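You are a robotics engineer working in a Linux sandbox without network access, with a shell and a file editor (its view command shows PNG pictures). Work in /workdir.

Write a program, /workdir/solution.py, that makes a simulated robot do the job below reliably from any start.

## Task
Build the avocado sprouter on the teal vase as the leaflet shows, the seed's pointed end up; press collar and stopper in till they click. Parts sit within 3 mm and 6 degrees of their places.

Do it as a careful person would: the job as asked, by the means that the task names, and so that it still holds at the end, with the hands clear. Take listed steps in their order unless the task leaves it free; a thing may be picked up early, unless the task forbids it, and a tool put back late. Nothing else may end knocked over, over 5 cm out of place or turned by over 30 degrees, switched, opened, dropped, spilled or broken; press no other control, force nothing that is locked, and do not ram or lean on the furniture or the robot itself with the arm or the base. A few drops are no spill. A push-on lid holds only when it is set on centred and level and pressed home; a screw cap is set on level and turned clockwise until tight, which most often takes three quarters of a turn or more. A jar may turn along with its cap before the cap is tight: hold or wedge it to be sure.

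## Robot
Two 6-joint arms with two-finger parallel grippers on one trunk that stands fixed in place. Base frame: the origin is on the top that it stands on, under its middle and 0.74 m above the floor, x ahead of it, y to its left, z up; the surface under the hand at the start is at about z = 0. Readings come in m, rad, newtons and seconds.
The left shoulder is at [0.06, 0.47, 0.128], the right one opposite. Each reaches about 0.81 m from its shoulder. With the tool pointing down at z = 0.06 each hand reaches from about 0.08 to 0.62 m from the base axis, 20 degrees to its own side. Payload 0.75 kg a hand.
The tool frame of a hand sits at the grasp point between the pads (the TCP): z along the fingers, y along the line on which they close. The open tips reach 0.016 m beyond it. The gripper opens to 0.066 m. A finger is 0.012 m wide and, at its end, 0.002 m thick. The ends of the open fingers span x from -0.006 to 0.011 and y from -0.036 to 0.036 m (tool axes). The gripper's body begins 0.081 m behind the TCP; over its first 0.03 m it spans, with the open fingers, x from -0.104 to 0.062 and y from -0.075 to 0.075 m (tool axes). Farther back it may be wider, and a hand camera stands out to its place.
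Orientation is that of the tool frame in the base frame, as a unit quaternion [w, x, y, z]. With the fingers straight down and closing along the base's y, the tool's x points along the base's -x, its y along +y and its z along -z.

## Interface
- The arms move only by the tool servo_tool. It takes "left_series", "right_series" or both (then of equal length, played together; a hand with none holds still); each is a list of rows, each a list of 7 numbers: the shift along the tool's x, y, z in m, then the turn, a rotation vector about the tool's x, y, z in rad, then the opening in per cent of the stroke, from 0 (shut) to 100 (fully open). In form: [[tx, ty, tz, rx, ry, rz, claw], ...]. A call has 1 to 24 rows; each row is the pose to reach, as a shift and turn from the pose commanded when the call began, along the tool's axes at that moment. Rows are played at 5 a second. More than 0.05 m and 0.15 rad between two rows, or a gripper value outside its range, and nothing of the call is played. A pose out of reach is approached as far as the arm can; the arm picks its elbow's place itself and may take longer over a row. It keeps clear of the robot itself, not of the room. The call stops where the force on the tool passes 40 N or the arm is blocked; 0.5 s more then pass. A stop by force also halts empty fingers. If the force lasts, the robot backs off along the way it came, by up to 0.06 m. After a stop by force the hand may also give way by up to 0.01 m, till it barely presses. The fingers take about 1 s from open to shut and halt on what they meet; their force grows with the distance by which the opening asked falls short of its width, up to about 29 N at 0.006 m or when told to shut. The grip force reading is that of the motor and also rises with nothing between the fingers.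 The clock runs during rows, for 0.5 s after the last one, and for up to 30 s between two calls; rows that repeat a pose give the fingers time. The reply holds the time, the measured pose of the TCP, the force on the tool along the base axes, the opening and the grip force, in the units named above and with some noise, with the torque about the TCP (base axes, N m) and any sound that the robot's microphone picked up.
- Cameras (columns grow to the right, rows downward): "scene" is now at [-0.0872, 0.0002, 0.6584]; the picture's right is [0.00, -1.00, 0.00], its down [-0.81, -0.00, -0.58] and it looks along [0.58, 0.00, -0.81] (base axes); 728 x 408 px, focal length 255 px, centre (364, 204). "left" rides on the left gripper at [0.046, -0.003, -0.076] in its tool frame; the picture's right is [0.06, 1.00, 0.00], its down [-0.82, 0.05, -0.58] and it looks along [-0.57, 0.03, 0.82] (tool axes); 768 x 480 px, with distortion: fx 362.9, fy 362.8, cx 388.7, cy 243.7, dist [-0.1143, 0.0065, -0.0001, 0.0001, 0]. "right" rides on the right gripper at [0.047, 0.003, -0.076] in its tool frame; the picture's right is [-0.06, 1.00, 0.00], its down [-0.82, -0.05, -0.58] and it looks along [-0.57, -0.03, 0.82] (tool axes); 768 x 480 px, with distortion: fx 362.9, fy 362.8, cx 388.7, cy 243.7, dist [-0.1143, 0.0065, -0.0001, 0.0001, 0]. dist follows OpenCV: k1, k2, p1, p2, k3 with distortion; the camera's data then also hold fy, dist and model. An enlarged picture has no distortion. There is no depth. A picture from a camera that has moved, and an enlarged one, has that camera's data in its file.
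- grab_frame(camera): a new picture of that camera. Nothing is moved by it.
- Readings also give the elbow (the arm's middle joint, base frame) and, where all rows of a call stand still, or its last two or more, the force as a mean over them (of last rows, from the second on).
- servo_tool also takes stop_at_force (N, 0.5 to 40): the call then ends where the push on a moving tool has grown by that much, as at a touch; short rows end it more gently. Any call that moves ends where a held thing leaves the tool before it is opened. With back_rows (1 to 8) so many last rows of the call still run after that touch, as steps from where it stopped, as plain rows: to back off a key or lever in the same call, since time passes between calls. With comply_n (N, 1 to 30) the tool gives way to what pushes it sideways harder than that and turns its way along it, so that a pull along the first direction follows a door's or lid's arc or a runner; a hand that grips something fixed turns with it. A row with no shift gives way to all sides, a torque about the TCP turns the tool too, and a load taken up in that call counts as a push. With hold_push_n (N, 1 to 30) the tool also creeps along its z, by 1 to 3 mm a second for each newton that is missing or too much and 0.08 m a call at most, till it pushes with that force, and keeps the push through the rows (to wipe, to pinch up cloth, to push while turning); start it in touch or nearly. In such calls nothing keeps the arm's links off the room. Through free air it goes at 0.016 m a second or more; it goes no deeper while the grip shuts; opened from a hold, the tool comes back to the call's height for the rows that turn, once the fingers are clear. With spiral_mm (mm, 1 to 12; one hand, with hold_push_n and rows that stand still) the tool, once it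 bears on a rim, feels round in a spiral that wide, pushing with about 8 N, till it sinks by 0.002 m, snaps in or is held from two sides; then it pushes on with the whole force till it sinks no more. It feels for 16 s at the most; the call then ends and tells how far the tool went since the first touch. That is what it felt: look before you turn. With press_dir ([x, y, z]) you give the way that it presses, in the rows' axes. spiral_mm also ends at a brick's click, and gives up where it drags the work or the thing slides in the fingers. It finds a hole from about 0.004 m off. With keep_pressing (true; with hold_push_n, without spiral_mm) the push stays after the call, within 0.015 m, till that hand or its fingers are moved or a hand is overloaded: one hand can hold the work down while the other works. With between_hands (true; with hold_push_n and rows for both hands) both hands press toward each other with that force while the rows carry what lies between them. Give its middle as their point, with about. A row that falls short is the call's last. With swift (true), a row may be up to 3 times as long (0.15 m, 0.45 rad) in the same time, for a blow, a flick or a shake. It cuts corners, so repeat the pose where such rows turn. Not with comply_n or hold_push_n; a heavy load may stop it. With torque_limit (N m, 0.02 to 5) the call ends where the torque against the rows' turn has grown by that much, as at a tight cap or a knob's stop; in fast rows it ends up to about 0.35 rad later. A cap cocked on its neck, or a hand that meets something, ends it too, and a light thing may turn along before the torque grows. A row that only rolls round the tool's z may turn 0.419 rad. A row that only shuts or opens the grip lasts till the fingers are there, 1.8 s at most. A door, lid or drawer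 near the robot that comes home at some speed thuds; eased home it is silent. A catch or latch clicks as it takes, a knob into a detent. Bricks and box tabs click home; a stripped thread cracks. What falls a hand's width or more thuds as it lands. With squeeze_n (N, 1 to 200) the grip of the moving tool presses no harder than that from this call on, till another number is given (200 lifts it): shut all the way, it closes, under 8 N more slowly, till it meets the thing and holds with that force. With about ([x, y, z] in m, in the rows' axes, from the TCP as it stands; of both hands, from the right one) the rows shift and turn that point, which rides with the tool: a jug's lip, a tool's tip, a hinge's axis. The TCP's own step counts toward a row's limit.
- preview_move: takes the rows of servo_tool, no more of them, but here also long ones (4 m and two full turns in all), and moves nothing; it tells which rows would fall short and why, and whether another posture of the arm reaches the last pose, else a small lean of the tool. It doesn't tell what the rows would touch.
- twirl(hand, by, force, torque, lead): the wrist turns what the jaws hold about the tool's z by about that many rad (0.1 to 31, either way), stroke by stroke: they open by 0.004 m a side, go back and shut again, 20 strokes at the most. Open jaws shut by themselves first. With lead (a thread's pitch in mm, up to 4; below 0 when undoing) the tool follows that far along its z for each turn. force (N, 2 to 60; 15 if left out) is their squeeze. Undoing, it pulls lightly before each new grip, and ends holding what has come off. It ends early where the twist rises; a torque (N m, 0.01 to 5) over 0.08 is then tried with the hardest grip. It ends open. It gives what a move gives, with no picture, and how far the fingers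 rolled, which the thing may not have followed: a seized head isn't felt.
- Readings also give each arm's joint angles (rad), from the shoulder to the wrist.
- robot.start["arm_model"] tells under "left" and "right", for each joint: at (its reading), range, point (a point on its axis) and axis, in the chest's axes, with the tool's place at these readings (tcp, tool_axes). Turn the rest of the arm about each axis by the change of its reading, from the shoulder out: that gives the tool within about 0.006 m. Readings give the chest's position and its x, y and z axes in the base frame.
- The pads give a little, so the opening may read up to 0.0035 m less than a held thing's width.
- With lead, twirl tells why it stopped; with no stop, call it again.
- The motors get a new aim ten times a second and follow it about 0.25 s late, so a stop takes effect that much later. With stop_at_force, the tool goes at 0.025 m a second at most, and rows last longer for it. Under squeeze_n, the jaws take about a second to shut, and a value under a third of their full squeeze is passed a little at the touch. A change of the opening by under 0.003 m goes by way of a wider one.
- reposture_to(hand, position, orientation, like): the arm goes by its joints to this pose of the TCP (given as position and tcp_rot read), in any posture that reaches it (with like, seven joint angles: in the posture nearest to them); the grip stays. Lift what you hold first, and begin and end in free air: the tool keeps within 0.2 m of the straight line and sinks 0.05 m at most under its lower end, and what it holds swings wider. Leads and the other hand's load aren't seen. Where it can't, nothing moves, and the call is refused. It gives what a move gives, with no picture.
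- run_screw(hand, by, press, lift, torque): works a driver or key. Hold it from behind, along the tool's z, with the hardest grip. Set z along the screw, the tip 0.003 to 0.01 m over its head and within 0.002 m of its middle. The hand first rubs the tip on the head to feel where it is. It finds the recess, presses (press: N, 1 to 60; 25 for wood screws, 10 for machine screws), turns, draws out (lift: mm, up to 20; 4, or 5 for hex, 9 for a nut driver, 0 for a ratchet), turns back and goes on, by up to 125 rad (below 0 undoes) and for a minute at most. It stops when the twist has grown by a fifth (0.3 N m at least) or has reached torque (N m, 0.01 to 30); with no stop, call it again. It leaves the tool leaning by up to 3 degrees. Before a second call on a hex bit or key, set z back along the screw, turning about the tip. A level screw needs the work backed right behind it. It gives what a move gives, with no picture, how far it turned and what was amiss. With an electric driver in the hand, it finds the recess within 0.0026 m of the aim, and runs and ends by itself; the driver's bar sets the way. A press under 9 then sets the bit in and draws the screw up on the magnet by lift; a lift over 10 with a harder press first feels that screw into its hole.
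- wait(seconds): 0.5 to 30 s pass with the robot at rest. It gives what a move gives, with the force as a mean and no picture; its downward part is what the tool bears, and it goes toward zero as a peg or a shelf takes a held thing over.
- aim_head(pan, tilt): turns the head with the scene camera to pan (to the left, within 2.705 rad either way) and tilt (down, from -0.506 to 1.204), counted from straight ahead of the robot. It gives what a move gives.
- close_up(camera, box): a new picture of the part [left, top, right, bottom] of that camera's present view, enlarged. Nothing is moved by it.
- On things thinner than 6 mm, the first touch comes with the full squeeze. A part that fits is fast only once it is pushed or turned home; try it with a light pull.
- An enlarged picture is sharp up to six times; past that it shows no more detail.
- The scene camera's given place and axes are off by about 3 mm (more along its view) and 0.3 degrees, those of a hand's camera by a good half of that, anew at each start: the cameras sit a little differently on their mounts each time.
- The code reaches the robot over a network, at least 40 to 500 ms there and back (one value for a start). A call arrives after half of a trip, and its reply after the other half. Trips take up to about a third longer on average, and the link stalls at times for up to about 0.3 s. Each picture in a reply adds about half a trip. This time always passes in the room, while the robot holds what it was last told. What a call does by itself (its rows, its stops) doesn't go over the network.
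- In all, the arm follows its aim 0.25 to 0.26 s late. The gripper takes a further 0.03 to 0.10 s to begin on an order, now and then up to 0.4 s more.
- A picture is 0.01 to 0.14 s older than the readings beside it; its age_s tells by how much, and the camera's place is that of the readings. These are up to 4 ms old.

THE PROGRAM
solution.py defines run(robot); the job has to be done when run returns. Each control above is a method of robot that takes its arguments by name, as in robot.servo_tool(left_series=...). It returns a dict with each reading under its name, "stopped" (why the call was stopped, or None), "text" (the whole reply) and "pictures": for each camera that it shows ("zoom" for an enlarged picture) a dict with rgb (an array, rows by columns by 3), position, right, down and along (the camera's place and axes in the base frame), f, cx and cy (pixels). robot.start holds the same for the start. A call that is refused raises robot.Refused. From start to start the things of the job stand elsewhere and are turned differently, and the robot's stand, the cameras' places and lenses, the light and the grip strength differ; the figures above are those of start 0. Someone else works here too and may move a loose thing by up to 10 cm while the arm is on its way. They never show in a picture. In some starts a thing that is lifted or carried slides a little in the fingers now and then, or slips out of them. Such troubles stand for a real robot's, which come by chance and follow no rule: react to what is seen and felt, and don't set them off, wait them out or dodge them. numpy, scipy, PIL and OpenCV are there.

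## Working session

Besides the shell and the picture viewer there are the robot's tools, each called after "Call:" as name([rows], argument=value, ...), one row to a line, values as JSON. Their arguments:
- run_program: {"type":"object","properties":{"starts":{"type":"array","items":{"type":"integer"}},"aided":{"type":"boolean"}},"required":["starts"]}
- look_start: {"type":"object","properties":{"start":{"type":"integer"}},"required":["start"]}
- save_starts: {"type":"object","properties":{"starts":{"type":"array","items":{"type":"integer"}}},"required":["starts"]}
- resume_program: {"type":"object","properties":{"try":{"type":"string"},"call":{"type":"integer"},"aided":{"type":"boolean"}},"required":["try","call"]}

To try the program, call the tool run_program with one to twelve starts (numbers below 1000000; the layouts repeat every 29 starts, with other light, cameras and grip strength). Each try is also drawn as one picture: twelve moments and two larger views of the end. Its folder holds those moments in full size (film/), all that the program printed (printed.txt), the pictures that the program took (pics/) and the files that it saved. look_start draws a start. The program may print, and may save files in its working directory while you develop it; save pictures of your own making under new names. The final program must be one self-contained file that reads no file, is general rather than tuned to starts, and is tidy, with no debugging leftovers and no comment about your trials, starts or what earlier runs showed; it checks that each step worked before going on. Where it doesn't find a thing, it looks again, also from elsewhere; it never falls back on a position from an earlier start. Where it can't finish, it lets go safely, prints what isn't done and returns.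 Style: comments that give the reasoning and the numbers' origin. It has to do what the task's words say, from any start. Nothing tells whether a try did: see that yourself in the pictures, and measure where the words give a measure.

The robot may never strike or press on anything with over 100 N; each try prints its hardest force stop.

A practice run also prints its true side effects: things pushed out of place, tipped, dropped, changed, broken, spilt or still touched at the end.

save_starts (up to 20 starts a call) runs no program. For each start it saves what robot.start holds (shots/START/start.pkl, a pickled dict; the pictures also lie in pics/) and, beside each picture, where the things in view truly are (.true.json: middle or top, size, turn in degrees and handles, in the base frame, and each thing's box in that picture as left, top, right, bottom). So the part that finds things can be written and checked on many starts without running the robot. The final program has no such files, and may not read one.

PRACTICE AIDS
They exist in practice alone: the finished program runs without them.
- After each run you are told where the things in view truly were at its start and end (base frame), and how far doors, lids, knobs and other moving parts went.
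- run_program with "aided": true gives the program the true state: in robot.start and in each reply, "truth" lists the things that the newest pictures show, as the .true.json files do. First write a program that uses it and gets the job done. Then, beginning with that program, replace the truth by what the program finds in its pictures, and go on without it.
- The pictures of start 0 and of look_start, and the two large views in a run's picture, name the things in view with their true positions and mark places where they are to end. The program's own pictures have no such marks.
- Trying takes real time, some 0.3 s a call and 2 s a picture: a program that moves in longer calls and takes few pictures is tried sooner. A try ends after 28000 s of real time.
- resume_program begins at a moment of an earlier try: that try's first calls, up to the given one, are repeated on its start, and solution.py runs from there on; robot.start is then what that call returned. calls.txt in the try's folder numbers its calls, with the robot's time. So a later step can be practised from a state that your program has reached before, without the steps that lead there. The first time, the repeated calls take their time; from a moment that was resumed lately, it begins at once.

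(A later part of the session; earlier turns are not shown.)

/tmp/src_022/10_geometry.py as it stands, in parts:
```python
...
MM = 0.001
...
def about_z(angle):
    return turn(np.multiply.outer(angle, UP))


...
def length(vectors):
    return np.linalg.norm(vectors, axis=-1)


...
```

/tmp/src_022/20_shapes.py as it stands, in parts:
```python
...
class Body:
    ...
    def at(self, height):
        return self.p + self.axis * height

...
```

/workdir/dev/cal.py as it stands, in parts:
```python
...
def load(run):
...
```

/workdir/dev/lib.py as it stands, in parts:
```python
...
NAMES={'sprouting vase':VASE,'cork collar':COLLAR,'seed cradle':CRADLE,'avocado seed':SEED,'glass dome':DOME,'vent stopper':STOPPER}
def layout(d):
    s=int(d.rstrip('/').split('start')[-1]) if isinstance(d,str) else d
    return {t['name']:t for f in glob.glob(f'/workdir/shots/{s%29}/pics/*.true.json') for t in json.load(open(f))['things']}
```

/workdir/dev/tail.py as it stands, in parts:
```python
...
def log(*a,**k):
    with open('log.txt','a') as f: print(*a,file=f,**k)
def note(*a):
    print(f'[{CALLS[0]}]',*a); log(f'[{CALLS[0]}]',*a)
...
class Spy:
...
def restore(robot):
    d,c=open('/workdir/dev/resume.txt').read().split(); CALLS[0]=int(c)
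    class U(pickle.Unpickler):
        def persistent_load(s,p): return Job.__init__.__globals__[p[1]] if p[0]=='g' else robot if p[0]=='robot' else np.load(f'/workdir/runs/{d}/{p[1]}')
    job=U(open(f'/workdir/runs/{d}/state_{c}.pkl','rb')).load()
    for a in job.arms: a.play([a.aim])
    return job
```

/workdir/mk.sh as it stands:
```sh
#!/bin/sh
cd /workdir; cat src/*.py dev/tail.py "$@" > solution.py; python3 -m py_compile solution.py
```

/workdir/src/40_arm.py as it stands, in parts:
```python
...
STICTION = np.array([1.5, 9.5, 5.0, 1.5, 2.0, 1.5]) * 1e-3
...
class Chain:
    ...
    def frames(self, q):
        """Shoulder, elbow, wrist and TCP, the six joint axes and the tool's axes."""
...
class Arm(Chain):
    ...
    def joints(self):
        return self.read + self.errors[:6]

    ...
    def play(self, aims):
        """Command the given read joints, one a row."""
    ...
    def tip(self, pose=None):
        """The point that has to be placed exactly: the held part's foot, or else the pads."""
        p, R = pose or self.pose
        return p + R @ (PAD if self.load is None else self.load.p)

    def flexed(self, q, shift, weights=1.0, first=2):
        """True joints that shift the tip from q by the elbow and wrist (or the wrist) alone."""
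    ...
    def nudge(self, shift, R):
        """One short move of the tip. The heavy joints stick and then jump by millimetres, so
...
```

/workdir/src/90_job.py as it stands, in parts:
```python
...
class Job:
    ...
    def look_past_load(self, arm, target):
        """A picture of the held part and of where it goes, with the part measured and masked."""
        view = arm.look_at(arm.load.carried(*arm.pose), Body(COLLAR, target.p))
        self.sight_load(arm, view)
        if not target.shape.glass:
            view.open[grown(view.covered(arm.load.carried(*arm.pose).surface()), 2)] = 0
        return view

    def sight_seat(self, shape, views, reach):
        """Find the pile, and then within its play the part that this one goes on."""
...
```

```bash
cd /workdir && awk '/^\[85\]/,/^\[184\]/' runs/022_start48/log.txt | grep -v "confirm\|refit\|route\|nudge" | cut -c1-170 | head -90
```

```text
[85] cradle right 0.96 pitch 10 [0.211 0.055 0.115]
learn right 0.87 17 moved [0.5 0.3 0.1] [-0.07  0.04  0.06] rms 2.14
    cradle [0.95, 0.29, 0.35, 0.3, 0.35]
  standoff [-0.4 -0.8  0.7] [ 0. -0.  1.] 0.95 | true [0.3, -0.342, 0.01] tilt 0 mine [ 305.4 -342.4    9.7] 0.2
  arrive [-3.1 -2.1 -1.3]
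  width 0.0455
  load [ 1.8 -0.1 -0.7] [-0.2  0.1  0. ] 0.95 0.0455 | true [0.299, -0.34, 0.03] tilt 1 mine [ 304.9 -340.9   29.8] 0.8
  direct 0.71
  load [ 0.1 -0.  -0.1] [ 0.   0.3 -0. ] 0.9 0.0455 | true [0.211, 0.072, 0.141] tilt 1 mine [213.2  70.  140.2] 1.2
  seat collar [211.1  55.6  -0.1] 0.86 [-0.  0. -0.] 0.86 | true [0.209, 0.058, 0.115] tilt 0 mine [211.   55.7 114.3] 0.0
  load [-0.  0. -0.] [-0.1  0.   0. ] 0.91 0.0455 | true [0.21, 0.06, 0.141] tilt 1 mine [212.3  58.8 140.5] 0.3
  seat collar [211.1  55.6  -0.1] 0.86 [-0.  0. -0.] 0.81 | true [0.209, 0.058, 0.115] tilt 0 mine [210.9  55.7 114.4] 0.0
   lower [ 1.4  3.1 14.4] tilt 0.3 push 0.0 True
   lower [-0.4 -3.  11.2] tilt 0.6 push -3.2 True
   lower [-0.9 -0.3 11.5] tilt 0.5 push -0.8 True
   lower [-0.9 -0.3 11.7] tilt 0.5 push -3.1 True
   lower [-0.1  1.2 10.8] tilt 0.7 push 0.4 True
   lower [ 1.1 -0.4 10.7] tilt 0.3 push -3.4 True
   lower [ 1.  -0.4 11. ] tilt 0.3 push -3.4 True
   lower [ 1.  -0.4 11.2] tilt 0.3 push -2.6 True
   lower [-0.8 -0.2 11.5] tilt 0.6 push -4.0 True
   lower [-0.8  0.2 11.6] tilt 0.7 push -0.5 True
   lower [-0.9 -0.4  8.2] tilt 0.6 push 0.6 True
   lower [-0.5 -0.3  6.8] tilt 0.7 push 2.6 True
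   lower [-0.2  0.3  6.8] tilt 0.8 push 2.9 True
   lower [0.  1.1 7.2] tilt 1.1 push 4.5 True
   lower [0.  1.1 7. ] tilt 1.3 push 5.8 True
[125]   NOT SEATED cradle
  direct 0.72
  load [-0.  0.  0.] [ 0.1 -0.1 -0. ] 0.89 0.0455 | true [0.213, 0.072, 0.151] tilt 1 mine [215.6  70.3 150.5] 0.7
  seat collar [211.2  55.7  -0.1] 0.86 [-0.  0. -0.] 0.86 | true [0.209, 0.058, 0.115] tilt 0 mine [211.1  55.8 114.4] 0.0
  load [-0. -0. -0.] [-0.  0.  0.] 0.9 0.0455 | true [0.208, 0.061, 0.14] tilt 1 mine [210.3  58.9 139.3] 0.3
  seat collar [211.2  55.5  -0.2] 0.85 [-0.  0. -0.] 0.8 | true [0.209, 0.058, 0.115] tilt 0 mine [210.9  55.6 114.3] 0.0
   lower [-0.6  3.3 13.3] tilt 0.3 push 0.0 True
   lower [-1.2 -2.9 10.3] tilt 0.6 push -4.2 True
   lower [ 0.2 -0.9 11. ] tilt 0.2 push -0.3 True
   lower [ 0.2 -0.9 11.2] tilt 0.2 push -3.2 True
   lower [ 0.1 -0.8 11.6] tilt 0.3 push -3.7 True
   lower [ 0.2 -0.6 12.1] tilt 0.3 push -5.7 True
   lower [-0.   1.9 12.8] tilt 0.9 push -0.5 True
   lower [-0.2  1.3  9.4] tilt 0.8 push 0.3 True
   lower [-0.3  0.7  9.2] tilt 0.6 push -3.5 True
   lower [-0.5  0.3  8.3] tilt 0.5 push -1.2 True
   lower [1.2 0.4 8.2] tilt 0.7 push 0.6 True
   lower [1.5 1.  7.7] tilt 1.1 push 5.5 True
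[144]   NOT SEATED cradle
  direct 0.72
  load [0. 0. 0.] [-0.  -0.1  0. ] 0.89 0.0455 | true [0.214, 0.071, 0.151] tilt 1 mine [216.1  69.7 150.5] 0.6
  seat collar [211.2  55.7  -0.2] 0.9 [-0.  0. -0.] 0.87 | true [0.209, 0.058, 0.115] tilt 0 mine [211.   55.8 114.2] 0.0
  load [ 0. -0. -0.] [-0.   0.1  0. ] 0.91 0.0455 | true [0.209, 0.061, 0.141] tilt 1 mine [211.3  58.9 140.4] 0.4
  seat collar [211.2  55.5  -0.3] 0.9 [-0.   0.1 -0. ] 0.87 | true [0.209, 0.058, 0.115] tilt 0 mine [211.   55.7 114.2] 0.1
   lower [ 0.3  3.3 14.5] tilt 0.4 push 0.0 True
   lower [ 0.5 -1.9 12.6] tilt 0.5 push -1.8 True
   lower [ 0.1 -0.5 12.1] tilt 0.2 push 0.5 True
   lower [-0.  -0.4  9.7] tilt 0.2 push 0.1 True
   lower [ 0.1 -0.2  7.8] tilt 0.3 push 0.0 True
   lower [-0.1 -0.6  7. ] tilt 0.6 push 3.0 True
   lower [-0.2 -0.7  6.9] tilt 0.8 push 3.5 True
   lower [0.2 0.5 6.9] tilt 1.1 push 3.5 True
   lower [0.1 0.3 6.7] tilt 1.3 push 5.3 True
[160]   NOT SEATED cradle
  direct 0.72
  load [-0.  0.  0.] [ 0.  -0.2 -0. ] 0.9 0.0455 | true [0.214, 0.072, 0.15] tilt 1 mine [216.1  69.9 149.6] 0.7
  seat collar [211.4  55.8  -0.3] 0.86 [-0.  0. -0.] 0.82 | true [0.209, 0.058, 0.115] tilt 0 mine [211.2  55.9 114.2] 0.0
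  load [ 0. -0. -0.] [-0.   0.1  0. ] 0.91 0.0455 | true [0.209, 0.061, 0.14] tilt 0 mine [211.5  59.  139.8] 0.1
  seat collar [211.3  55.6  -0.2] 0.88 [-0.  0. -0.] 0.86 | true [0.209, 0.058, 0.115] tilt 0 mine [211.1  55.8 114.3] 0.1
   lower [ 0.4  3.2 13.8] tilt 0.1 push 0.0 True
   lower [-0.6 -3.1 10.2] tilt 0.8 push 0.0 True
   lower [-0.2 -0.8 10.7] tilt 0.2 push -2.6 True
   lower [-0.1 -0.7 11. ] tilt 0.2 push -6.3 True
   lower [-0.1  1.1 11.3] tilt 0.4 push -0.7 True
   lower [-0.9 -0.3  7.7] tilt 0.3 push -3.1 True
   lower [-0.2 -1.5  6.3] tilt 0.2 push 2.9 True
   lower [-0.  -1.   6.3] tilt 0.2 push 3.6 True
   lower [-0.  -0.2  6.3] tilt 0.5 push 3.1 True
   lower [0.2 0.1 3.3] tilt 0.6 push 0.4 True
   lower [ 0.  -0.4  0.8] tilt 0.4 push 0.0 True
   lower [ 0.3 -0.3 -0. ] tilt 0.5 push 2.3 True
  set [-0.3 -0.3 -0.6] [-0.2  0.5] 0.91 | true [0.209, 0.057, 0.126] tilt 0 mine [210.9  55.5 125.4] 0.5
  direct 0.95
[184] seed right 0.95 pitch 18 [0.211 0.055 0.122]
```

```bash
cd /workdir && awk '/^\[160\]/,0' runs/022_start42/log.txt | grep -v "confirm\|route" | sed 's/want.*F/F/' | cut -c1-170 | head -90
```

```text
[160] dome right 1.69 pitch 40 [0.168 0.162 0.124]
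learn right 0.96 20 moved [-1.2 -0.4 -0. ] [-0.02  0.37 -0.05] rms 1.4
    dome [0.73, 0.17, 0.13, 0.2, 0.34]
  standoff [-0.2  0.8  0.3] [-0. -0.  1.] 0.73 | true [0.075, -0.257, 0.042] tilt 0 mine [  75.  -256.8   41.7] 0.2
  arrive [-0.1 -0.5 -1.5]
    nudge [0.1 0.5 1.1] err [-0.4 -0.5 -0.9] F [-2.  -3.8 -0.1]
    nudge [0.3 0.5 1. ] err [-0.7 -0.5 -0.3] F [-1.6 -2.6 -0.9]
    nudge [0.6 0.5 0.4] err [ 0.1  0.8 -0. ] F [-1.5 -2.  -0.6]
  width 0.0528
      refit 0.58 0.74
  load [ 3.5 -0.  -1.5] [-0. -0.  0.] 0.74 0.0528 | true [0.074, -0.258, 0.059] tilt 0 mine [  75.  -257.6   59.7] 0.0
  direct 0.85
      refit 0.7 0.7
  load [ 0.1  0.  -0.1] [-0.   0.1  0. ] 0.7 0.0528 | true [0.162, 0.166, 0.213] tilt 1 mine [166.1 165.3 212.6] 1.1
  seat cradle [168.5 164.2   0. ] 0.92 [0. 0. 0.] 0.0 | true [0.165, 0.163, 0.126] tilt 0 mine [168.5 164.2 126.2] 0.0
    nudge [-0.9  0.6 -5.5] err [-0.1 -1.2 -2.9] F [ 2.  15.5  2.9]
      refit 0.64 0.64
  load [0.4 0.  2. ] [-0.2 -2.7  0.1] 0.64 0.0527 | true [0.166, 0.166, 0.186] tilt 4 mine [168.8 165.6 185.7] 3.3
  seat cradle [168.4 164.6  -0.8] 0.75 [ 0.  -0.6 -0.1] 0.63 | true [0.165, 0.163, 0.126] tilt 0 mine [168.4 164.1 125.3] 0.0
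   lower [ 0.6  3.8 19.7] tilt 3.3 push -0.9 True
    nudge [-0.4 -2.7 -2.5] err [ 1.7 -1.6 -1.1] F [1.  9.5 0.5]
   lower [ 1.9 -0.5 16. ] tilt 2.5 push -1.5 True
    nudge [-1.3  0.3 -2.5] err [ 0.9 -3.  -2.4] F [0.7 8.4 1. ]
   lower [ 1.4 -3.2 11.1] tilt 1.8 push -1.0 True
    nudge [-1.   2.2 -0. ] err [-1.1  0.3 -0. ] F [0.8 6.  0.6]
   lower [-0.7 -0.6 11.1] tilt 2.5 push -1.4 True
    nudge [ 0.5  0.4 -0. ] err [-0.6 -0.4  0. ] F [ 0.   2.  -0.6]
   lower [-0.8 -0.6 11.1] tilt 2.5 push -2.6 True
    nudge [ 0.5  0.4 -0. ] err [ 0.1  0.7 -0.7] F [ 1.7 10.   3.8]
   lower [-0.2  0.5 10.4] tilt 2.9 push 1.8 True
    nudge [ 0.1 -0.3 -2.5] err [-0.   0.3  2.6] F [0.2 2.4 1.3]
   lower [-0.1  0.4 10.5] tilt 3.0 push -0.7 True
    nudge [ 0.  -0.3 -2.5] err [-0.1  0.4  2.5] F [1.1 9.7 5.8]
   lower [-0.1  0.5 10.5] tilt 3.1 push 3.8 True
[190]    heard pop stopped None
    nudge [ 0.1 -0.4 -2.5] err [-0.7 -2.   3.4] F [-0.7 -9.5 -4. ]
   lower [-0.7 -1.8 11.4] tilt 0.4 push -6.0 False
[191]   NOT SEATED dome
  direct 0.97
      refit 0.65 0.65
  load [0.2 0.  0. ] [ 0.1 -0.5 -0.1] 0.65 0.0526 | true [0.163, 0.164, 0.234] tilt 1 mine [166.7 163.9 233.9] 1.6
[194] Setback: the vase is no longer where it was
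tray 0.072
  spot vase 0.42
    vase [0.68]
    vase [0.58]
  found vase [0.02 0.02 1.  ] | true [0.165, 0.163, 0.056] tilt 0 mine [167.  161.6  55.9] 1.5
      refit 0.7 0.88
      refit 0.19 0.33
  perched? dome 0.33
  spot stopper 0.68
    stopper [0.96, 0.57, 0.35, 0.42, 0.36]
  found stopper [ 0. -0.  1.] | true [-0.023, -0.08, 0.012] tilt 0 mine [-21.  -79.9  11.5] 0.1
  spot dome 0.05
  spot dome 0.01
  spot dome 0.08
    dome [0.29, 0.21, 0.28, 0.54, 0.68]
  found dome [1.   0.06 0.04] | true [0.313, -0.478, 0.348] tilt 12 mine [433.  256.1  27.5] 87.6
  direct 0.91
      refit 0.26 0.63
  load [0.3 0.  6. ] [-0.1 -9.1  0. ] 0.63 0.0522 | true [0.163, 0.168, 0.197] tilt 7 mine [166.8 168.1 196.9] 7.2
  seat cradle [168.6 164.5   0.1] 0.74 [ 0.1 -0.4 -0. ] 0.52 | true [0.165, 0.164, 0.126] tilt 0 mine [168.7 164.2 126.2] 0.0
    nudge [ 1.   9.6 -0.1] err [-1.  -1.5 10.1] F [-0.5 -1.9 -0.5]
    nudge [ 1.   3.5 -7.6] err [ -0.8 -11.2 -12.6] F [-0.6 -0.8 -1.2]
    nudge [0.8 9.3 7.5] err [  0.5   1.5 -20.5] F [ 2.2  9.7 -1. ]
    nudge [-0.2  1.2 17.3] err [ 0.2 -1.7 -1.6] F [ 0.5  7.4 -1.6]
    nudge [-0.2  1.6  5.5] err [ 0.4 -1.1  2.3] F [-0.4 -1.1 -4.4]
      refit 0.68 0.68
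  load [ 0.   0.  -0.1] [ 0.  0. -0.] 0.68 0.0522 | true [0.167, 0.163, 0.194] tilt 2 mine [171.  163.4 194.2] 1.9
  seat cradle [168.6 164.6   0.1] 0.8 [-0.1 -0.5 -0.1] 0.66 | true [0.165, 0.164, 0.126] tilt 0 mine [168.6 164.2 126.2] 0.0
   lower [ 2.8  0.6 27.3] tilt 2.0 push -0.3 False
    nudge [-2.  -0.4 -2.5] err [ -1.5  -2.3 -11.2] F [ 0.3 -3.4 -3.8]
   lower [-0.7 -2.2 13.6] tilt 0.7 push -5.8 False
    nudge [ 0.5  1.5 -1.4] err [0.3 1.6 8.1] F [0.8 4.5 2.5]
   lower [ 0.1  0.9 20.3] tilt 1.6 push 0.5 False
    nudge [-0.1 -0.6 -2.5] err [ 0.7  0.2 -2.1] F [ -1.2 -10.3  -5.3]
   lower [ 0.7  0.4 15.7] tilt 1.2 push -7.3 False
    nudge [-0.5 -0.3 -2.5] err [ 0.6  0.1 -2.4] F [ 0.5  2.1 -0.5]
   lower [ 0.8  0.2 10.8] tilt 0.9 push -2.5 False
[228]    heard snap stopped None
    nudge [-0.6 -0.2 -2.5] err [-0.2  0.6  1.4] F [0.6 5.5 1.5]
   lower [0.  0.7 9.7] tilt 0.9 push -0.5 True
[230]   NOT SEATED dome
  direct inf
      refit 0.09 0.15
      refit 0.19 0.19
[237] Setback: the dome is no longer where it was
[239]    heard thud stopped stopped in row 8 (right hand): the held thing left the tool; the commanded pose is now the measured one
[239] Setback: the right arm was stopped: stopped in row 8 (right hand): the held thing left the tool; the commanded pose is now the measured one
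tray 0.072
```

```bash
cd /workdir && cat > dev/l1.py <<'E'
exec(open('/workdir/dev/lib.py').read())
for s in range(29):
    L=layout(s); o=[]
    for n,sh in NAMES.items():
        if n in L:
            c=np.array(L[n].get('centre') or L[n].get('middle')); o.append(f"{sh.name[:3]} {length(c[:2]-[.06,.47]):.2f}/{length(c[:2]-[.06,-.47]):.2f}")
        else: o.append(sh.name[:3]+' ----/----')
    print(s,' '.join(o))
E
python3 dev/l1.py; cat dev/pl.py
```

```text
0 vas 0.48/0.61 col 0.49/0.50 cra 0.79/0.45 see 0.71/0.26 dom 0.81/0.24 sto 0.57/0.41
1 vas 0.45/0.63 col 0.63/0.38 cra 0.78/0.16 see 0.56/0.54 dom 0.78/0.26 sto 0.79/0.42
2 vas 0.42/0.57 col 0.72/0.32 cra 0.52/0.45 see 0.84/0.40 dom 0.89/0.20 sto 0.65/0.29
3 vas 0.46/0.59 col 0.79/0.38 cra 0.60/0.56 see 0.79/0.16 dom 0.55/0.43 sto 0.45/0.70
4 vas 0.41/0.67 col 0.74/0.42 cra 0.71/0.24 see 0.57/0.61 dom 0.85/0.29 sto 0.82/0.39
5 vas 0.43/0.60 col 0.66/0.46 cra 0.62/0.57 see 0.85/0.29 dom 0.55/0.43 sto 0.63/0.40
6 vas 0.45/0.57 col 0.76/0.41 cra 0.61/0.34 see 0.76/0.28 dom 0.45/0.49 sto 0.70/0.25
7 vas 0.48/0.57 col 0.69/0.44 cra 0.53/0.64 see 0.56/0.42 dom 0.83/0.21 sto 0.64/0.44
8 vas 0.46/0.61 col 0.69/0.44 cra 0.71/0.27 see 0.82/0.30 dom 0.75/0.33 sto 0.61/0.36
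9 vas 0.46/0.62 col 0.67/0.32 cra 0.83/0.31 see 0.55/0.63 dom 0.59/0.44 sto 0.69/0.46
10 vas 0.48/0.51 col 0.44/0.64 cra 0.62/0.32 see 0.64/0.44 dom 0.88/0.20 sto 0.82/0.36
11 vas 0.39/0.56 col 0.48/0.59 cra 0.74/0.29 see 0.65/0.34 dom 0.65/0.29 sto 0.78/0.38
12 vas 0.47/0.58 col 0.57/0.40 cra 0.48/0.49 see 0.75/0.29 dom 0.59/0.43 sto 0.69/0.26
13 vas 0.32/0.64 col 0.70/0.31 cra 0.53/0.56 see 0.75/0.36 dom 0.73/0.21 sto 0.56/0.40
14 vas 0.45/0.60 col 0.68/0.53 cra 0.57/0.39 see 0.83/0.22 dom 0.59/0.57 sto 0.68/0.32
15 vas 0.52/0.62 col 0.88/0.27 cra 0.51/0.48 see 0.59/0.36 dom 0.64/0.55 sto 0.85/0.44
16 vas 0.44/0.53 col 0.64/0.30 cra 0.75/0.30 see 0.79/0.36 dom 0.86/0.14 sto 0.70/0.24
17 vas 0.46/0.61 col 0.63/0.47 cra 0.72/0.23 see 0.62/0.37 dom 0.77/0.36 sto 0.82/0.25
18 vas 0.42/0.69 col 0.66/0.46 cra 0.84/0.43 see 0.58/0.57 dom 0.78/0.36 sto 0.62/0.34
19 vas 0.44/0.55 col 0.61/0.43 cra 0.85/0.27 see 0.85/0.37 dom 0.47/0.68 sto 0.81/0.17
20 vas 0.46/0.54 col 0.50/0.63 cra 0.60/0.47 see 0.58/0.57 dom 0.84/0.21 sto 0.81/0.48
21 vas 0.48/0.57 col 0.66/0.46 cra 0.60/0.36 see 0.64/0.56 dom 0.74/0.41 sto 0.81/0.23
22 vas 0.47/0.59 col 0.63/0.49 cra 0.56/0.67 see 0.76/0.48 dom 0.81/0.24 sto 0.86/0.33
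23 vas 0.40/0.65 col 0.83/0.22 cra 0.49/0.56 see 0.64/0.47 dom 0.78/0.39 sto 0.60/0.37
24 vas 0.46/0.62 col 0.83/0.30 cra 0.67/0.31 see 0.54/0.41 dom 0.64/0.46 sto 0.71/0.38
25 vas 0.49/0.66 col 0.51/0.52 cra 0.59/0.45 see 0.84/0.24 dom 0.73/0.36 sto 0.60/0.36
26 vas 0.40/0.66 col 0.71/0.52 cra 0.53/0.58 see 0.56/0.41 dom 0.48/0.54 sto 0.72/0.39
27 vas 0.50/0.60 col 0.73/0.38 cra 0.70/0.26 see 0.76/0.47 dom 0.46/0.51 sto 0.70/0.54
28 vas 0.48/0.61 col 0.45/0.52 cra 0.60/0.35 see 0.40/0.61 dom 0.69/0.37 sto 0.71/0.23
exec(open('/workdir/dev/lib.py').read())
def log(*a,**k): pass
class Rb: pass
rb=Rb(); rb.start=pickle.load(open('shots/3/start.pkl','rb'))
for s in map(int,sys.argv[1:]) if sys.argv[1:] else range(29):
    arms=[Arm(rb,'left'),Arm(rb,'right')]
    for a in arms: a.read=PARKED.copy()
    room=Room(arms); L=layout(s); t0=time.time()
    for n,sh in NAMES.items():
        t=L[n]; ax=UP if t['tilt']<45 else -UP if t['tilt']>135 else heading(np.random.rand()*6.28)
        room.bodies[sh]=Body(sh,np.array(t['centre'])-ax*sh.height/2,ax)
    t=L['sprouter leaflet']; R=about_z((t['yaw']+90)*DEG); room.leaflet=(np.array(t['centre'])*[1,1,0]-R[:,0]*.1,R)
    out=[]
    for sh in PARTS:
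        for k in range(4):
            seat=room.seat(sh)
            try: m=plan_move(room,holds_on(room,room.bodies[sh]),seat)
            except Setback as e: out.append(sh.name+' FAIL'); break
            out.append(f"{sh.name[:3]}{'' if m.target is seat else '>tbl' if m.target.axis[2] else '>side'} {m.arm.side[0]} {m.cost:.1f} p{np.arcsin(m.R[2,0])/-DEG:.0f}")
            tg=m.target
            if not tg.axis[2]:
                ax=best_setting(room,m.arm,m.load,tg)[1]@m.load.axis; tg=Body(sh,tg.middle-ax*sh.height/2,ax)
            room.bodies[sh]=tg
            if m.target is seat: break
        room.bodies[sh]=seat
    print(s,' | '.join(out),f'{time.time()-t0:.0f}s')
```

```bash
cd /workdir && ls -lt dev | head -70 | awk '{print $8,$9}' | tr '\n' ' '; ls runs; for d in runs/00[3-9]* runs/01*; do echo $d $(wc -l < $d/calls.txt) $(wc -l < $d/solution.py) $(head -c 100 $d/printed.txt | tr '\n' ' '); done
```

```text
  16:22 l1.py 16:10 x5.py 16:10 resume.txt 16:07 x4.py 16:06 mic.py 16:04 x3.py 15:47 x1a.py 15:42 x2.py 15:38 x1.py 15:38 tail.py 15:22 s2.py 15:21 s1.py 15:19 c3.py 15:18 c6.py 15:18 c5.py 15:15 c4.py 15:12 c2.py 15:11 c1.py 15:11 cal.py 14:47 pl.py 14:47 ed.py 14:45 n3.py 14:36 e9.py 14:17 n2.py 14:17 e8.py 13:57 n1.py 13:53 e7.py 13:36 g3.py 13:35 g2.py 13:35 r1.py 13:30 e6.py 13:30 g1.py 13:30 f3.py 13:29 f2.py 13:29 f1.py 13:21 p2.py 13:21 lib.py 13:20 p1.py 13:16 t5.py 13:16 e5.py 13:16 t4.py 13:14 t3.py 13:14 t2.py 13:07 e4.py 13:07 t1.py 13:00 dyn1.py 13:00 e3.py 13:00 dyn0.py 12:57 e2.py 12:57 kin0.py 12:55 fit0.py 12:54 loc0.py 12:50 e1.py 12:50 base0.py 004_start0
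005_start0
006_start0
006_start1
006_start2
007_start1
008_start26
009_start29
009_start30
009_start31
009_start32
009_start33
009_start34
009_start35
009_start36
009_start37
009_start38
010_start31
011_start37
012_start31
013_start31
014_start31
014_start37
015_start32
016_start37
016_start39
017_start37
018_start39
019_start39
020_start39
021_start39
022_start42
022_start48
022_start58
022_start61
022_start64
022_start65
023_start58
024_start58
025_start58
026_start58
027_start58
027_start64
028_start64
029_start64
030_start64
031_start58
runs/004_start0 13 15 clock: 2.2 left_position: [0.2745, 0.4505, 0.2879] left_tcp_rot: [-0.004, 0.001, 1.0, 0.0] left_wris
runs/005_start0 187 49 /workdir/runs/005_start0 True clock: 7.0 left_position: [0.3005, 0.4512, 0.296] left_tcp_rot: [-0.00
runs/006_start0 160 78 cmd [ 200. -170. 200.] err [-1.6 -1.9 1.2] rot [-0.41 0.08 -0.32] F [-1. -4.5 -1.4] q [ 1.138 -
runs/006_start1 106 78
runs/006_start2 106 78
runs/007_start1 207 57
runs/008_start26 207 978 learn left 0.92 39 moved [-0.6 8.3 1. ] [-1.44 4.48 6.59] rms 0.21 learn left 0.94 32 moved [-8.
runs/009_start29 8 939
runs/009_start30 8 939
runs/009_start31 8 939
runs/009_start32 8 939
runs/009_start33 8 939
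runs/009_start34 8 939
runs/009_start35 1 939 STOP None ['left hand out of reach, approached as far as the arm can: row 6 (row 6: the arm is stret
runs/009_start36 8 939
runs/009_start37 8 939
runs/009_start38 8 939
runs/010_start31 127 1249 tray 0.076 spot vase 0.58 vase [np.float32(0.8)] spot cradle 0.7 cradle [np.float32(0.68
runs/011_start37 108 1286 tray 0.068 spot vase 0.63 vase [0.73] spot cradle 0.74 cradle [0.65, 0.48, 0.42, 0.35, 0
runs/012_start31 43 1622 KEY left joints allow a turn about the tool's z of [4.014, -1.92] KEY left joints allow a turn about
runs/013_start31 90 1660 tray 0.075 spot vase 0.57 vase [0.85] spot cradle 0.7 cradle [0.9, 0.52, 0.3, 0.34, 0.34
runs/014_start31 246 1649 tray 0.075 spot vase 0.57 vase [0.85] spot cradle 0.7 cradle [0.9, 0.51, 0.3, 0.33, 0.34
runs/014_start37 230 1649 tray 0.069 spot vase 0.62 vase [0.84] spot cradle 0.74 cradle [0.9, 0.45, 0.32, 0.34, 0.
runs/015_start32 305 1641
runs/016_start37 236 1931 [45] collar right 1.4 pitch 25 [0.301 0.083 0.104] [76] heard snap stopped None [86] cradle right
runs/016_start39 237 1931 [41] collar left 0.94 pitch 10 [0.203 0.015 0.104] [66] heard snap stopped None [72] cradle right
runs/017_start37 159 1953
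runs/018_start39 261 16 pop 0 [0.2062, 0.0237, 0.2311] [2.3, 5.2, 9.0] pop None [0.115, 0.168, 0.212] {'name': 'vent stoppe
runs/019_start39 123 18
```

```bash
cd /workdir && cat dev/e7.py dev/n1.py dev/e9.py dev/n3.py | cut -c1-220; rm -rf runs/00[4-9]* runs/01[0-7]*
```

```text
import pickle
def run(robot):
    a=Arm(robot,'right'); b=Arm(robot,'left'); b.bend(); b.follow([b.joints+[0,-.3,0,0,0,0],PARKED]); a.bend(); log=[]
    p0=np.array([.25,.02,.25]); R=hand_axes(1.2,.4); rng=np.random.default_rng(0)
    def rec(tag): log.append((tag,a.aim.copy(),a.read.copy(),{k:v for k,v in a.reply.items() if k.startswith('right') or k=='clock'}))
    for tag,step,opt,n in (('0.2',.2,{},2),('0.6',.6,{},2),('1.5',1.5,{},2),('5',5,{},2),('20',20,{},4),('5f',5,dict(stop_at_force=40),2),('5n',5,{},10)):
        a.follow([a.inverse(p0+UP*.02,R)]); a.follow([a.inverse(p0,R)]); rec('s')
        for k in range(24):
            p,Q=a.forward(a.aim); a.play([a.inverse(p+UP*step*MM*(-1)**k*min(1,(i+1)/(n-1)),Q) for i in range(n)],**opt); rec(tag)
    a.follow([a.inverse(p0+UP*.02,R)]); rec('s')
    for k in range(120):
        t=p0+UP*abs(k%16-8)*2.5*MM; a.nudge(t,R,.8); rec('n'); log[-1][3]['t']=t
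    pickle.dump(log,open('log.pkl','wb'))
exec(open('/workdir/dev/lib.py').read())
class Rb: pass
rb=Rb(); rb.start=pickle.load(open('shots/3/start.pkl','rb')); a=Arm(rb,'right')
L=pickle.load(open(sorted(glob.glob('runs/*_start32/log.pkl'))[-1],'rb'))
tags=np.array([l[0] for l in L]); A=np.array([l[1] for l in L]); Q=np.array([l[2] for l in L])
W=np.array([l[3]['right_wrist_force']+l[3]['right_ft_torque'] for l in L]); T=-apply(a.jacobian(Q),W)
dQ=np.diff(Q,axis=0,prepend=Q[:1]); dA=np.diff(A,axis=0,prepend=A[:1]); dT=np.diff(T,axis=0,prepend=T[:1])
for t in ('0.2','0.6','1.5','5','20','5f','5n'):
    m=tags==t; print(t,(dQ[m]*1e3).std(0),dT[m].std(0))
m=tags=='n'
for j in range(6):
    x=(dA-dQ)[tags!='s',j]; y=dT[tags!='s',j]; print(j,'K',round(x@y/(x@x),1),'corr',round(np.corrcoef(x,y)[0,1],2),'tau when moving +/-',T[m&(dQ[:,j]>.002),j].mean().round(2),T[m&(dQ[:,j]<-.002),j].mean().round(2),T[m&(
E=(a.forward(Q[m])[0]-np.array([l[3]['t'] for l in L if l[0]=='n']))@about_z(1.2)/MM; print(E.std(0),E.mean(0))
print(np.c_[E,dA[m][:,[1,2,4]]*1e3,dQ[m][:,[1,2,4]]*1e3,T[m][:,[1,2,4]]][32:52])
import numpy as np,pickle
from scipy.spatial.transform import Rotation
SIDE='right'
def run(robot):
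    r=robot.start; p0=np.array(r[SIDE+'_position']); L=[]
    def rep(tag):
        o=robot.close_up(camera='scene',box=[322,150,392,240])
        L.append((tag,np.round((r[SIDE+'_position']-p0)*1e3,1),r[SIDE+'_wrist_force'],(r.get('heard') or '')+(o.get('heard') or ''),o['pictures']['zoom']))
    def mv(d):
        nonlocal r
        w,*xyz=r[SIDE+'_tcp_rot']; R=Rotation.from_quat([*xyz,w]).as_matrix()
        r=robot.servo_tool(**{SIDE+'_series':[[*map(float,R.T@np.array(d)*1e-3*k),0,0,0,0] for k in(.5,1,1)]})
    rep('0')
    def seq(tag,d,n):
        for i in range(n): mv(d); rep(tag)
    seq('dn',[0,0,-2],4); seq('-y',[0,-1,0],8); seq('+y',[0,1,0],8);seq('up',[0,0,2],6)
    seq('+y',[0,1,0],4); seq('-y',[0,-1,0],10); seq('+y',[0,1,0],6)
    pickle.dump(L,open('o.pkl','wb'))
exec(open('/workdir/dev/lib.py').read())
L=pickle.load(open(sorted(glob.glob('runs/*/o.pkl'))[-1],'rb'))
v=View(L[0][4]); pile,=slide([Body(Pile(PARTS),[.205,.017,0])],v,.01); pile=fit(pile,[v],np.array([2,2,.5])*MM,.2*DEG)
mem=[Body(s,pile.at(m.p[2])) for s,m in pile.shape.members.items()]
base=None
for tag,p,F,h,pic in L:
    v=View(pic); b=[fit(m,[v],np.array([.3,2,.2])*MM,np.array([.01,.01,0])*DEG,others=[o for o in mem if o is not m]) for m in mem]
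    y=np.array([x.middle[1] for x in b])/MM
    if base is None:
        base=y[0]; print([round(x.score,2) for x in b])
        cv2.imwrite("/tmp/v/a.png",draw(v,b))
    print(tag,*p[1:],*F[1:],np.round(y-base,1)[[0,1,2,4,5]],h)
```

```bash
cd /workdir && echo "027_start58 96" > dev/resume.txt; cat > dev/x6.py <<'E'
def run(robot):
    robot=Spy(robot); job=restore(robot); sc,room=job.scout,job.room
    arm,seat,R,depth=job.args; rng=np.random.default_rng(0); goal=seat.at(depth+7*MM); s0=seat.p.copy()
    Z=about_z(arm.joints[0])
    for i in range(30):
        d=goal+rng.normal(size=3)*1.5*MM-arm.tip(); b=arm.tip(); q0=arm.read
        arm.nudge(d,R)
        s=job.sight_seat(seat.shape,[job.look_past_load(arm,seat)],2*MM)
        note(np.round((arm.tip()-b)@Z/MM,1),np.round((arm.read-q0)[:5]*1e3),'seat',np.round((s.p-s0)@Z/MM,2),'load',np.round(arm.load.p/MM,2))
E
./mk.sh dev/x6.py
```

```text
(no output)
```

Call:
resume_program(try="027_start58", call=96, aided=true)

```text
start 58: the program ran to its end; ended at 245 s after 62 calls; force stops 0; side effects: sp cradle is still touched; picture: runs/032_start58/film.png
truly, at the start (base frame, m): sprouting vase middle [0.332, 0.074, 0.056], turned 119.0 degrees; seed cradle middle [0.438, -0.219, 0.01], turned 23.0 degrees; avocado seed middle [0.149, -0.231, 0.022], turned 28.0 degrees; glass dome middle [0.244, -0.322, 0.042], turned -26.0 degrees; cork collar middle [0.215, 0.005, 0.011], turned 158.0 degrees; vent stopper middle [0.2, -0.082, 0.013], turned -94.0 degrees; sprouter parts tray middle [0.322, -0.17, 0.007], turned -90.0 degrees; sprouter leaflet middle [0.592, -0.034, 0.133], turned -86.0 degrees
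truly, at the end (base frame, m): sprouting vase middle [0.332, 0.074, 0.056], turned 119.0 degrees; seed cradle middle [0.333, 0.074, 0.145], turned 83.0 degrees; avocado seed middle [0.149, -0.231, 0.022], turned 28.0 degrees; glass dome middle [0.244, -0.322, 0.042], turned -26.0 degrees; cork collar middle [0.332, 0.074, 0.115], turned 172.0 degrees; vent stopper middle [0.2, -0.082, 0.013], turned -94.0 degrees; sprouter leaflet middle [0.592, -0.034, 0.133], turned -86.0 degrees; sprouter parts tray middle [0.322, -0.17, 0.007], turned -90.0 degrees
6  3.9 -1.3] [-0. -1.  5. 19. -2.] seat [-0.16  0.01  0.09] load [13.69 -0.71 24.49]
[110] [-0.7 -4.3  0.3] [ -0.  -2.   2. -21.   2.] seat [-0.38  0.01  0.12] load [13.7  -0.7  24.48]
[112] [3.6 0.1 2.1] [  0.   0.  -2.  -0. -15.] seat [-0.1   0.22  0.19] load [13.71 -0.71 24.47]
[114] [ 0.4 -1.8  0.5] [-0. -1.  1. -8. -2.] seat [-0.22  0.12  0.21] load [13.69 -0.7  24.51]
[116] [-1.5  0.9 -4.7] [ 1.  0. 13.  2. -7.] seat [-0.16  0.45 -0.06] load [13.73 -0.7  24.44]
[118] [-1.4  0.   4.1] [ -1.  -0. -15.   3.  21.] seat [-0.09  0.08  0.09] load [13.71 -0.69 24.46]
[120] [1.1 1.9 2.2] [ 0. -0. -5.  9.  0.] seat [0.21 0.09 0.12] load [13.7  -0.7  24.48]
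[122] [ 0.2 -0.8 -7.1] [  0.  -1.  27.  -4. -28.] seat [-0.28  0.07  0.02] load [13.72 -0.7  24.45]
[124] [-0.7  0.   8.7] [  0.  -1. -28.  -0.  32.] seat [-0.1   0.23  0.29] load [13.7  -0.72 24.49]
[126] [ 0.4 -2.4  0.2] [ -0.   0.  -1. -11.  -1.] seat [ 0.05  0.12 -0.06] load [13.66 -0.72 24.54]
[128] [ 3.6  0.9 -3.1] [  0.  -0.  16.   4. -33.] seat [0.14 0.1  0.27] load [13.7  -0.71 24.51]
[130] [-1.7  1.1  0.5] [-0. -2. -0.  6.  9.] seat [-0.23  0.15  0.4 ] load [13.68 -0.71 24.52]
[132] [ 1.9 -0.8 -0.8] [ -0.   0.   5.  -4. -14.] seat [0.06 0.02 0.18] load [13.7  -0.71 24.49]
[134] [-5.4  3.2 -3.4] [ 0. -1.  6. 15. 20.] seat [-0.34  0.18 -0.15] load [13.7  -0.7  24.48]
[136] [ 0.7 -1.   2. ] [-0. -1. -4. -5.  0.] seat [-0.1   0.19  0.4 ] load [13.72 -0.69 24.45]
[138] [ 2.2 -2.4  0.8] [ -0.   0.   0. -11. -11.] seat [-0.2   0.07  0.14] load [13.73 -0.72 24.44]
[140] [-3.7 -0.   1.4] [ 0. -0. -9. -1. 27.] seat [-0.19  0.39 -0.07] load [13.69 -0.72 24.5 ]
[142] [3.1 2.1 1.8] [ -1.  -0.  -2.  11. -13.] seat [0.01 0.13 0.35] load [13.7  -0.71 24.49]
[144] [ 3.5 -2.  -3.1] [  0.   0.  15. -10. -32.] seat [0.05 0.16 0.12] load [13.69 -0.7  24.51]
[146] [-5.9  3.4 -2.2] [-0. -1.  1. 17. 28.] seat [-0.19  0.14 -0.07] load [13.7  -0.7  24.48]
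[148] [ 2.2 -3.8  4.8] [ -0.  -1. -11. -17.   0.] seat [-0.09 -0.06  0.21] load [13.68 -0.71 24.5 ]
[150] [-1.7  2.4 -2.3] [ 0.  0.  5. 11.  3.] seat [-0.13  0.06  0.05] load [13.71 -0.71 24.46]
[152] [3.5 0.6 1.5] [  0.  -0.   1.   2. -17.] seat [-0.12  0.06  0.11] load [13.7  -0.7  24.48]
[154] [-1.1  0.1 -2.9] [ 0.  0.  7.  0. -2.] seat [-0.01  0.15 -0.01] load [13.72 -0.7  24.44]
[156] [-0.7 -0.5  1.8] [ 0. -1. -5. -3.  9.] seat [-0.11  0.13  0.11] load [13.7 -0.7 24.5]
[158] [ 0.6 -3.2  2.2] [ -0.  -0.  -6. -15.   3.] seat [-0.13  0.11  0.23] load [13.68 -0.72 24.5 ]
```

```bash
cd /workdir && cat > dev/x7.py <<'E'
def wiggle(arm,shift,radius,turns,per=5):
    now=arm.joints; miss=arm.flexed(now,shift)-now
    n=turns*per; k=np.arange(1,n+3); share=np.minimum(k/n,1)
    aims=arm.aim+np.outer(share,miss); aims[:,2]+=(np.sign(miss[2])*STICTION[2]-arm.wound[2])*np.minimum(k/2,1)
    L=length(arm.tip()-arm.frames(now)[0][2]); env=np.clip(np.minimum(k/2,(n+1-k)/2),0,1)
    aims[:,3]+=env*np.cos(k*2*np.pi/per)*(radius/L/np.sin(now[4])+STICTION[3])
    aims[:,4]+=env*np.sin(k*2*np.pi/per)*(radius/L+STICTION[4])
    arm.play(aims)
def run(robot):
    robot=Spy(robot); job=restore(robot); sc,room=job.scout,job.room
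    arm,seat,R,depth=job.args; shape=seat.shape; res={}
    def st(): return f"{np.round((arm.tip()-seat.p)/MM,1)} {arm.force[2]}"
    def to(h,within,n=8):
        for i in range(n):
            miss=seat.at(h)-arm.tip()
            if length(miss[:2])<within+.08*MM*i and abs(miss[2])<1.2*MM: break
            arm.nudge(np.r_[(.7 if length(miss[:2])>1.5*MM else .5)*miss[:2],np.clip(miss[2]*.8,-3*MM,5*MM)],R)
    for i in range(36):
        mode=['plain','w0.8','w1.4'][i%3]
        to(depth+5*MM,1.5*MM)
        if i%3==0: seat=job.sight_seat(shape,[job.look_past_load(arm,seat)],3*MM)
        to(depth+2*MM,.6*MM); o=[st()]
        for k in range(4):
            miss=seat.p-arm.tip()
            if -miss[2]<depth-3.5*MM or arm.force[2]>5.5: break
            if mode=='plain': arm.nudge(np.r_[.4*miss[:2],-(4 if k==0 else 2.5)*MM],R)
            else: wiggle(arm,np.r_[.4*miss[:2],-(4 if k==0 else 2.5)*MM],float(mode[1:])*MM,2)
            o.append(st())
        ok=(arm.tip()-seat.p)[2]<depth-3.5*MM; res.setdefault(mode,[]).append(int(ok)*len(o)-int(ok)); log('T',mode,ok,' | '.join(o))
    note(res)
E
./mk.sh dev/x7.py
```

```text
(no output)
```

Call:
resume_program(try="027_start58", call=96, aided=true)

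```text
start 58: the program ran to its end; ended at 648 s after 329 calls; force stops 0; side effects: sp cradle is still touched; picture: runs/033_start58/film.png
truly, at the start (base frame, m): sprouting vase middle [0.332, 0.074, 0.056], turned 119.0 degrees; seed cradle middle [0.438, -0.219, 0.01], turned 23.0 degrees; avocado seed middle [0.149, -0.231, 0.022], turned 28.0 degrees; glass dome middle [0.244, -0.322, 0.042], turned -26.0 degrees; cork collar middle [0.215, 0.005, 0.011], turned 158.0 degrees; vent stopper middle [0.2, -0.082, 0.013], turned -94.0 degrees; sprouter parts tray middle [0.322, -0.17, 0.007], turned -90.0 degrees; sprouter leaflet middle [0.592, -0.034, 0.133], turned -86.0 degrees
truly, at the end (base frame, m): sprouting vase middle [0.333, 0.076, 0.056], turned 119.0 degrees; seed cradle middle [0.334, 0.078, 0.133], turned 83.0 degrees; avocado seed middle [0.149, -0.231, 0.022], turned 28.0 degrees; glass dome middle [0.244, -0.322, 0.042], turned -26.0 degrees; cork collar middle [0.333, 0.077, 0.115], turned 173.0 degrees; vent stopper middle [0.2, -0.082, 0.013], turned -94.0 degrees; sprouter leaflet middle [0.592, -0.034, 0.133], turned -86.0 degrees; sprouter parts tray middle [0.322, -0.17, 0.007], turned -90.0 degrees
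[425] {'plain': [0, 0, 0, 0, 0, 3, 0, 0, 2, 0, 0, 0], 'w0.8': [1, 3, 1, 3, 2, 1, 1, 2, 0, 3, 0, 0], 'w1.4': [0, 2, 2, 3, 1, 2, 3, 3, 2, 0, 3, 0]}
```

```bash
cd /workdir && grep "^T\|heard\|seat" runs/033*/log.txt | cut -c1-170; echo "027_start58 174" > dev/resume.txt
```

```text
  seat collar [332.4  71.2   0.4] 0.78 [0.  0.1 0. ] 0.76 | true [0.332, 0.074, 0.115] tilt 0 mine [332.4  71.4 114.9] 0.1
T plain False [-0.4 -0.4 10. ] -1.2 | [-0.1 -0.1  9.1] 1.7 | [0.2 0.2 8.2] 2.3 | [0.1 0.2 7. ] 4.8 | [ 0.  -0.2  6.6] 5.9
T w0.8 True [ 0.3 -0.6 11. ] -3.8 | [ 0.1 -1.1  4.9] 1.3
T w1.4 False [-0.4  0.1  9.6] 1.9 | [-0.1  0.8  7.3] 0.8 | [0.7 1.5 6.9] 5.6
  seat collar [332.1  71.3   0.1] 0.78 [0.  0.1 0. ] 0.77 | true [0.332, 0.074, 0.115] tilt 0 mine [332.2  71.4 114.6] 0.1
T plain False [-0.   0.2 10.9] -0.2 | [-0.   0.3  9.5] 2.1 | [-0.1  0.8  8.6] 1.5 | [0.2 1.  7. ] 5.9
T w0.8 True [ 0.1 -0.1 11. ] -2.6 | [1.1 1.8 8. ] 5.2 | [0.7 0.5 6.5] 3.9 | [-0.2 -1.   0.9] 2.5
T w1.4 True [ 0.5  0.1 10.7] 1.9 | [0.1 0.1 7.2] -0.1 | [-0.3 -0.8  1.6] 2.1
  seat collar [332.2  71.5   0. ] 0.79 [0. 0. 0.] 0.82 | true [0.332, 0.075, 0.115] tilt 0 mine [332.3  71.6 114.6] 0.1
T plain False [ 0.6  0.3 10.6] 1.8 | [0.5 0.2 9.5] 2.0 | [0.8 1.1 8.5] 2.5 | [0.8 1.8 7.9] 7.0
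T w0.8 True [-0.   0.5 11.4] 2.2 | [-0.4 -0.9  5.1] -0.5
T w1.4 True [ 0.   0.3 11. ] 1.2 | [-0.6  0.   7.2] -0.8 | [-0.9 -1.8  2.2] -1.5
  seat collar [332.1  71.6   0.3] 0.79 [0. 0. 0.] 0.76 | true [0.332, 0.075, 0.115] tilt 0 mine [332.2  71.7 114.8] 0.1
T plain False [-0.3 -0.6  9.9] 2.6 | [-0.2 -0.7  5.4] 2.6 | [-0.  -0.4  5.3] 6.1
T w0.8 True [-0.1  0.3  9.6] 1.0 | [0.7 0.5 7.7] 1.1 | [ 0.1 -0.2  5.9] 2.9 | [-0.2 -0.5  2.5] -0.5
T w1.4 True [ 0.5 -0.3 10. ] 1.5 | [0.8 0.  7. ] -0.3 | [ 0.4 -0.4  6.1] 3.3 | [ 0.  -0.6  2.4] 0.8
  seat collar [332.1  71.7   0.3] 0.78 [0. 0. 0.] 0.76 | true [0.332, 0.075, 0.115] tilt 0 mine [332.2  71.8 114.8] 0.1
T plain False [-0.3 -0.6  9.9] -3.6 | [0.4 1.  7. ] 6.6
T w0.8 True [ 0.1 -0.1 10.7] -0.8 | [-0.3 -0.5  5.8] 2.1 | [ 0.2 -0.3  4.4] 3.2
T w1.4 True [-0.1  0.7  9.6] 1.9 | [-0.1 -1.2  2.7] 2.3
  seat collar [332.5  71.7   0. ] 0.79 [0.  0.1 0. ] 0.81 | true [0.332, 0.075, 0.115] tilt 0 mine [332.6  71.9 114.5] 0.1
T plain True [-0.  -0.5 10.8] 1.9 | [-0.1  0.6 10.2] 3.0 | [-0.4  0.3  7.1] 3.5 | [ 0.  -0.   4.4] 1.5
T w0.8 True [ 0.4  0.5 11.7] 2.5 | [-0.3 -0.4  4. ] 0.3
T w1.4 True [ 0.2  0.2 11.8] 3.1 | [0.1 0.9 6.1] 4.7 | [-1.  -1.1 -0. ] 6.3
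  seat collar [332.3  71.9   0.2] 0.8 [0. 0. 0.] 0.77 | true [0.332, 0.075, 0.115] tilt 0 mine [332.5  72.  114.7] 0.1
T plain False [ 0.3 -0.1 10.3] -0.5 | [0.2 1.3 7.7] 1.0 | [0.5 1.9 7.5] 6.6
T w0.8 True [ 0.3  0.4 10.7] 1.8 | [ 0.  -0.6  4. ] 1.7
T w1.4 True [-0.4 -0.9 11.4] -2.0 | [1.1 1.5 8.8] 1.1 | [-0.7  1.7  7.7] 2.3 | [-0.4 -0.9  2.5] 1.8
  seat collar [332.3  71.9  -0. ] 0.76 [-0.   0.1  0. ] 0.72 | true [0.332, 0.075, 0.115] tilt 0 mine [332.4  72.1 114.5] 0.1
T plain False [-0.2 -0.3  9.7] -1.3 | [0.3 0.9 7.5] -0.7 | [0.3 0.9 7.4] 5.3 | [0.8 1.9 7.2] 9.0
T w0.8 True [ 0.2  0.4 10. ] 2.4 | [ 0.3 -0.9  6.2] -0.4 | [ 0.2 -0.6  4.6] 1.9
T w1.4 True [0.5 0.2 9.7] 2.4 | [-0.5  1.9  9.1] 1.3 | [1.  0.8 6.6] 3.9 | [-0.2 -0.9  1.1] -1.6
  seat collar [332.7  71.9   0.2] 0.8 [0.  0.1 0. ] 0.8 | true [0.332, 0.075, 0.115] tilt 0 mine [332.9  72.1 114.7] 0.1
T plain True [ 0.2  0.8 10.6] 1.9 | [-0.1  0.2  6.8] 1.5 | [-0.3 -0.5  3.2] 2.2
T w0.8 False [-0.1  0.3 11.4] 2.3 | [1.  1.1 7.6] 0.7 | [0.9 0.9 7.1] 6.2
T w1.4 True [ 0.1  0.1 11.9] 0.7 | [0.9 0.7 7.3] 2.2 | [-0.8 -1.8  1.1] -1.3
  seat collar [332.9  72.2   0.1] 0.79 [ 0.  0. -0.] 0.77 | true [0.332, 0.075, 0.115] tilt 0 mine [333.   72.4 114.6] 0.1
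T plain False [ 0.4 -0.5 10.9] 0.7 | [0.4 0.8 8.7] 1.6 | [0.6 1.3 7.2] 8.0
T w0.8 True [-0.2 -0.7 10. ] -0.8 | [-0.6  0.8  7.3] 3.8 | [0.2 0.6 7. ] 5.3 | [-0.3 -1.   0.3] 3.8
T w1.4 False [-0.  -0.  10.7] -3.1 | [0.9 0.9 8.1] 1.7 | [1.4 1.9 7.1] 7.5
  seat collar [332.6  72.1   0.1] 0.76 [0.  0.1 0. ] 0.73 | true [0.332, 0.075, 0.115] tilt 0 mine [332.7  72.3 114.6] 0.1
T plain False [-0.1 -0.3 11. ] 0.6 | [0.6 0.6 8.4] 2.7 | [0.6 1.  7.1] 5.5 | [1.  2.  6.9] 9.0
T w0.8 False [ 0.2  0.4 10.4] 2.1 | [-0.  -0.2  6.2] 1.4 | [0.9 0.8 5.5] 7.9
T w1.4 True [ 0.6  1.  12.3] 2.9 | [0.6 1.8 8.7] 0.6 | [0.9 1.  6.4] 3.6 | [ 0.3 -0.7  2.2] 2.6
  seat collar [332.6  72.5   0.2] 0.76 [0.  0.1 0. ] 0.78 | true [0.332, 0.075, 0.115] tilt 0 mine [332.7  72.7 114.7] 0.1
T plain False [-0.3 -0.5  9.9] -2.7 | [-0.1  1.   7.3] 2.4 | [0.3 1.5 7.1] 4.5 | [0.5 1.6 6.9] 9.2
T w0.8 False [ 0.2  0.5 10.2] 1.8 | [0.3 0.7 6.8] 6.8
T w1.4 False [-0.2  0.2 11.3] -0.7 | [0.9 1.4 6. ] 7.6
```

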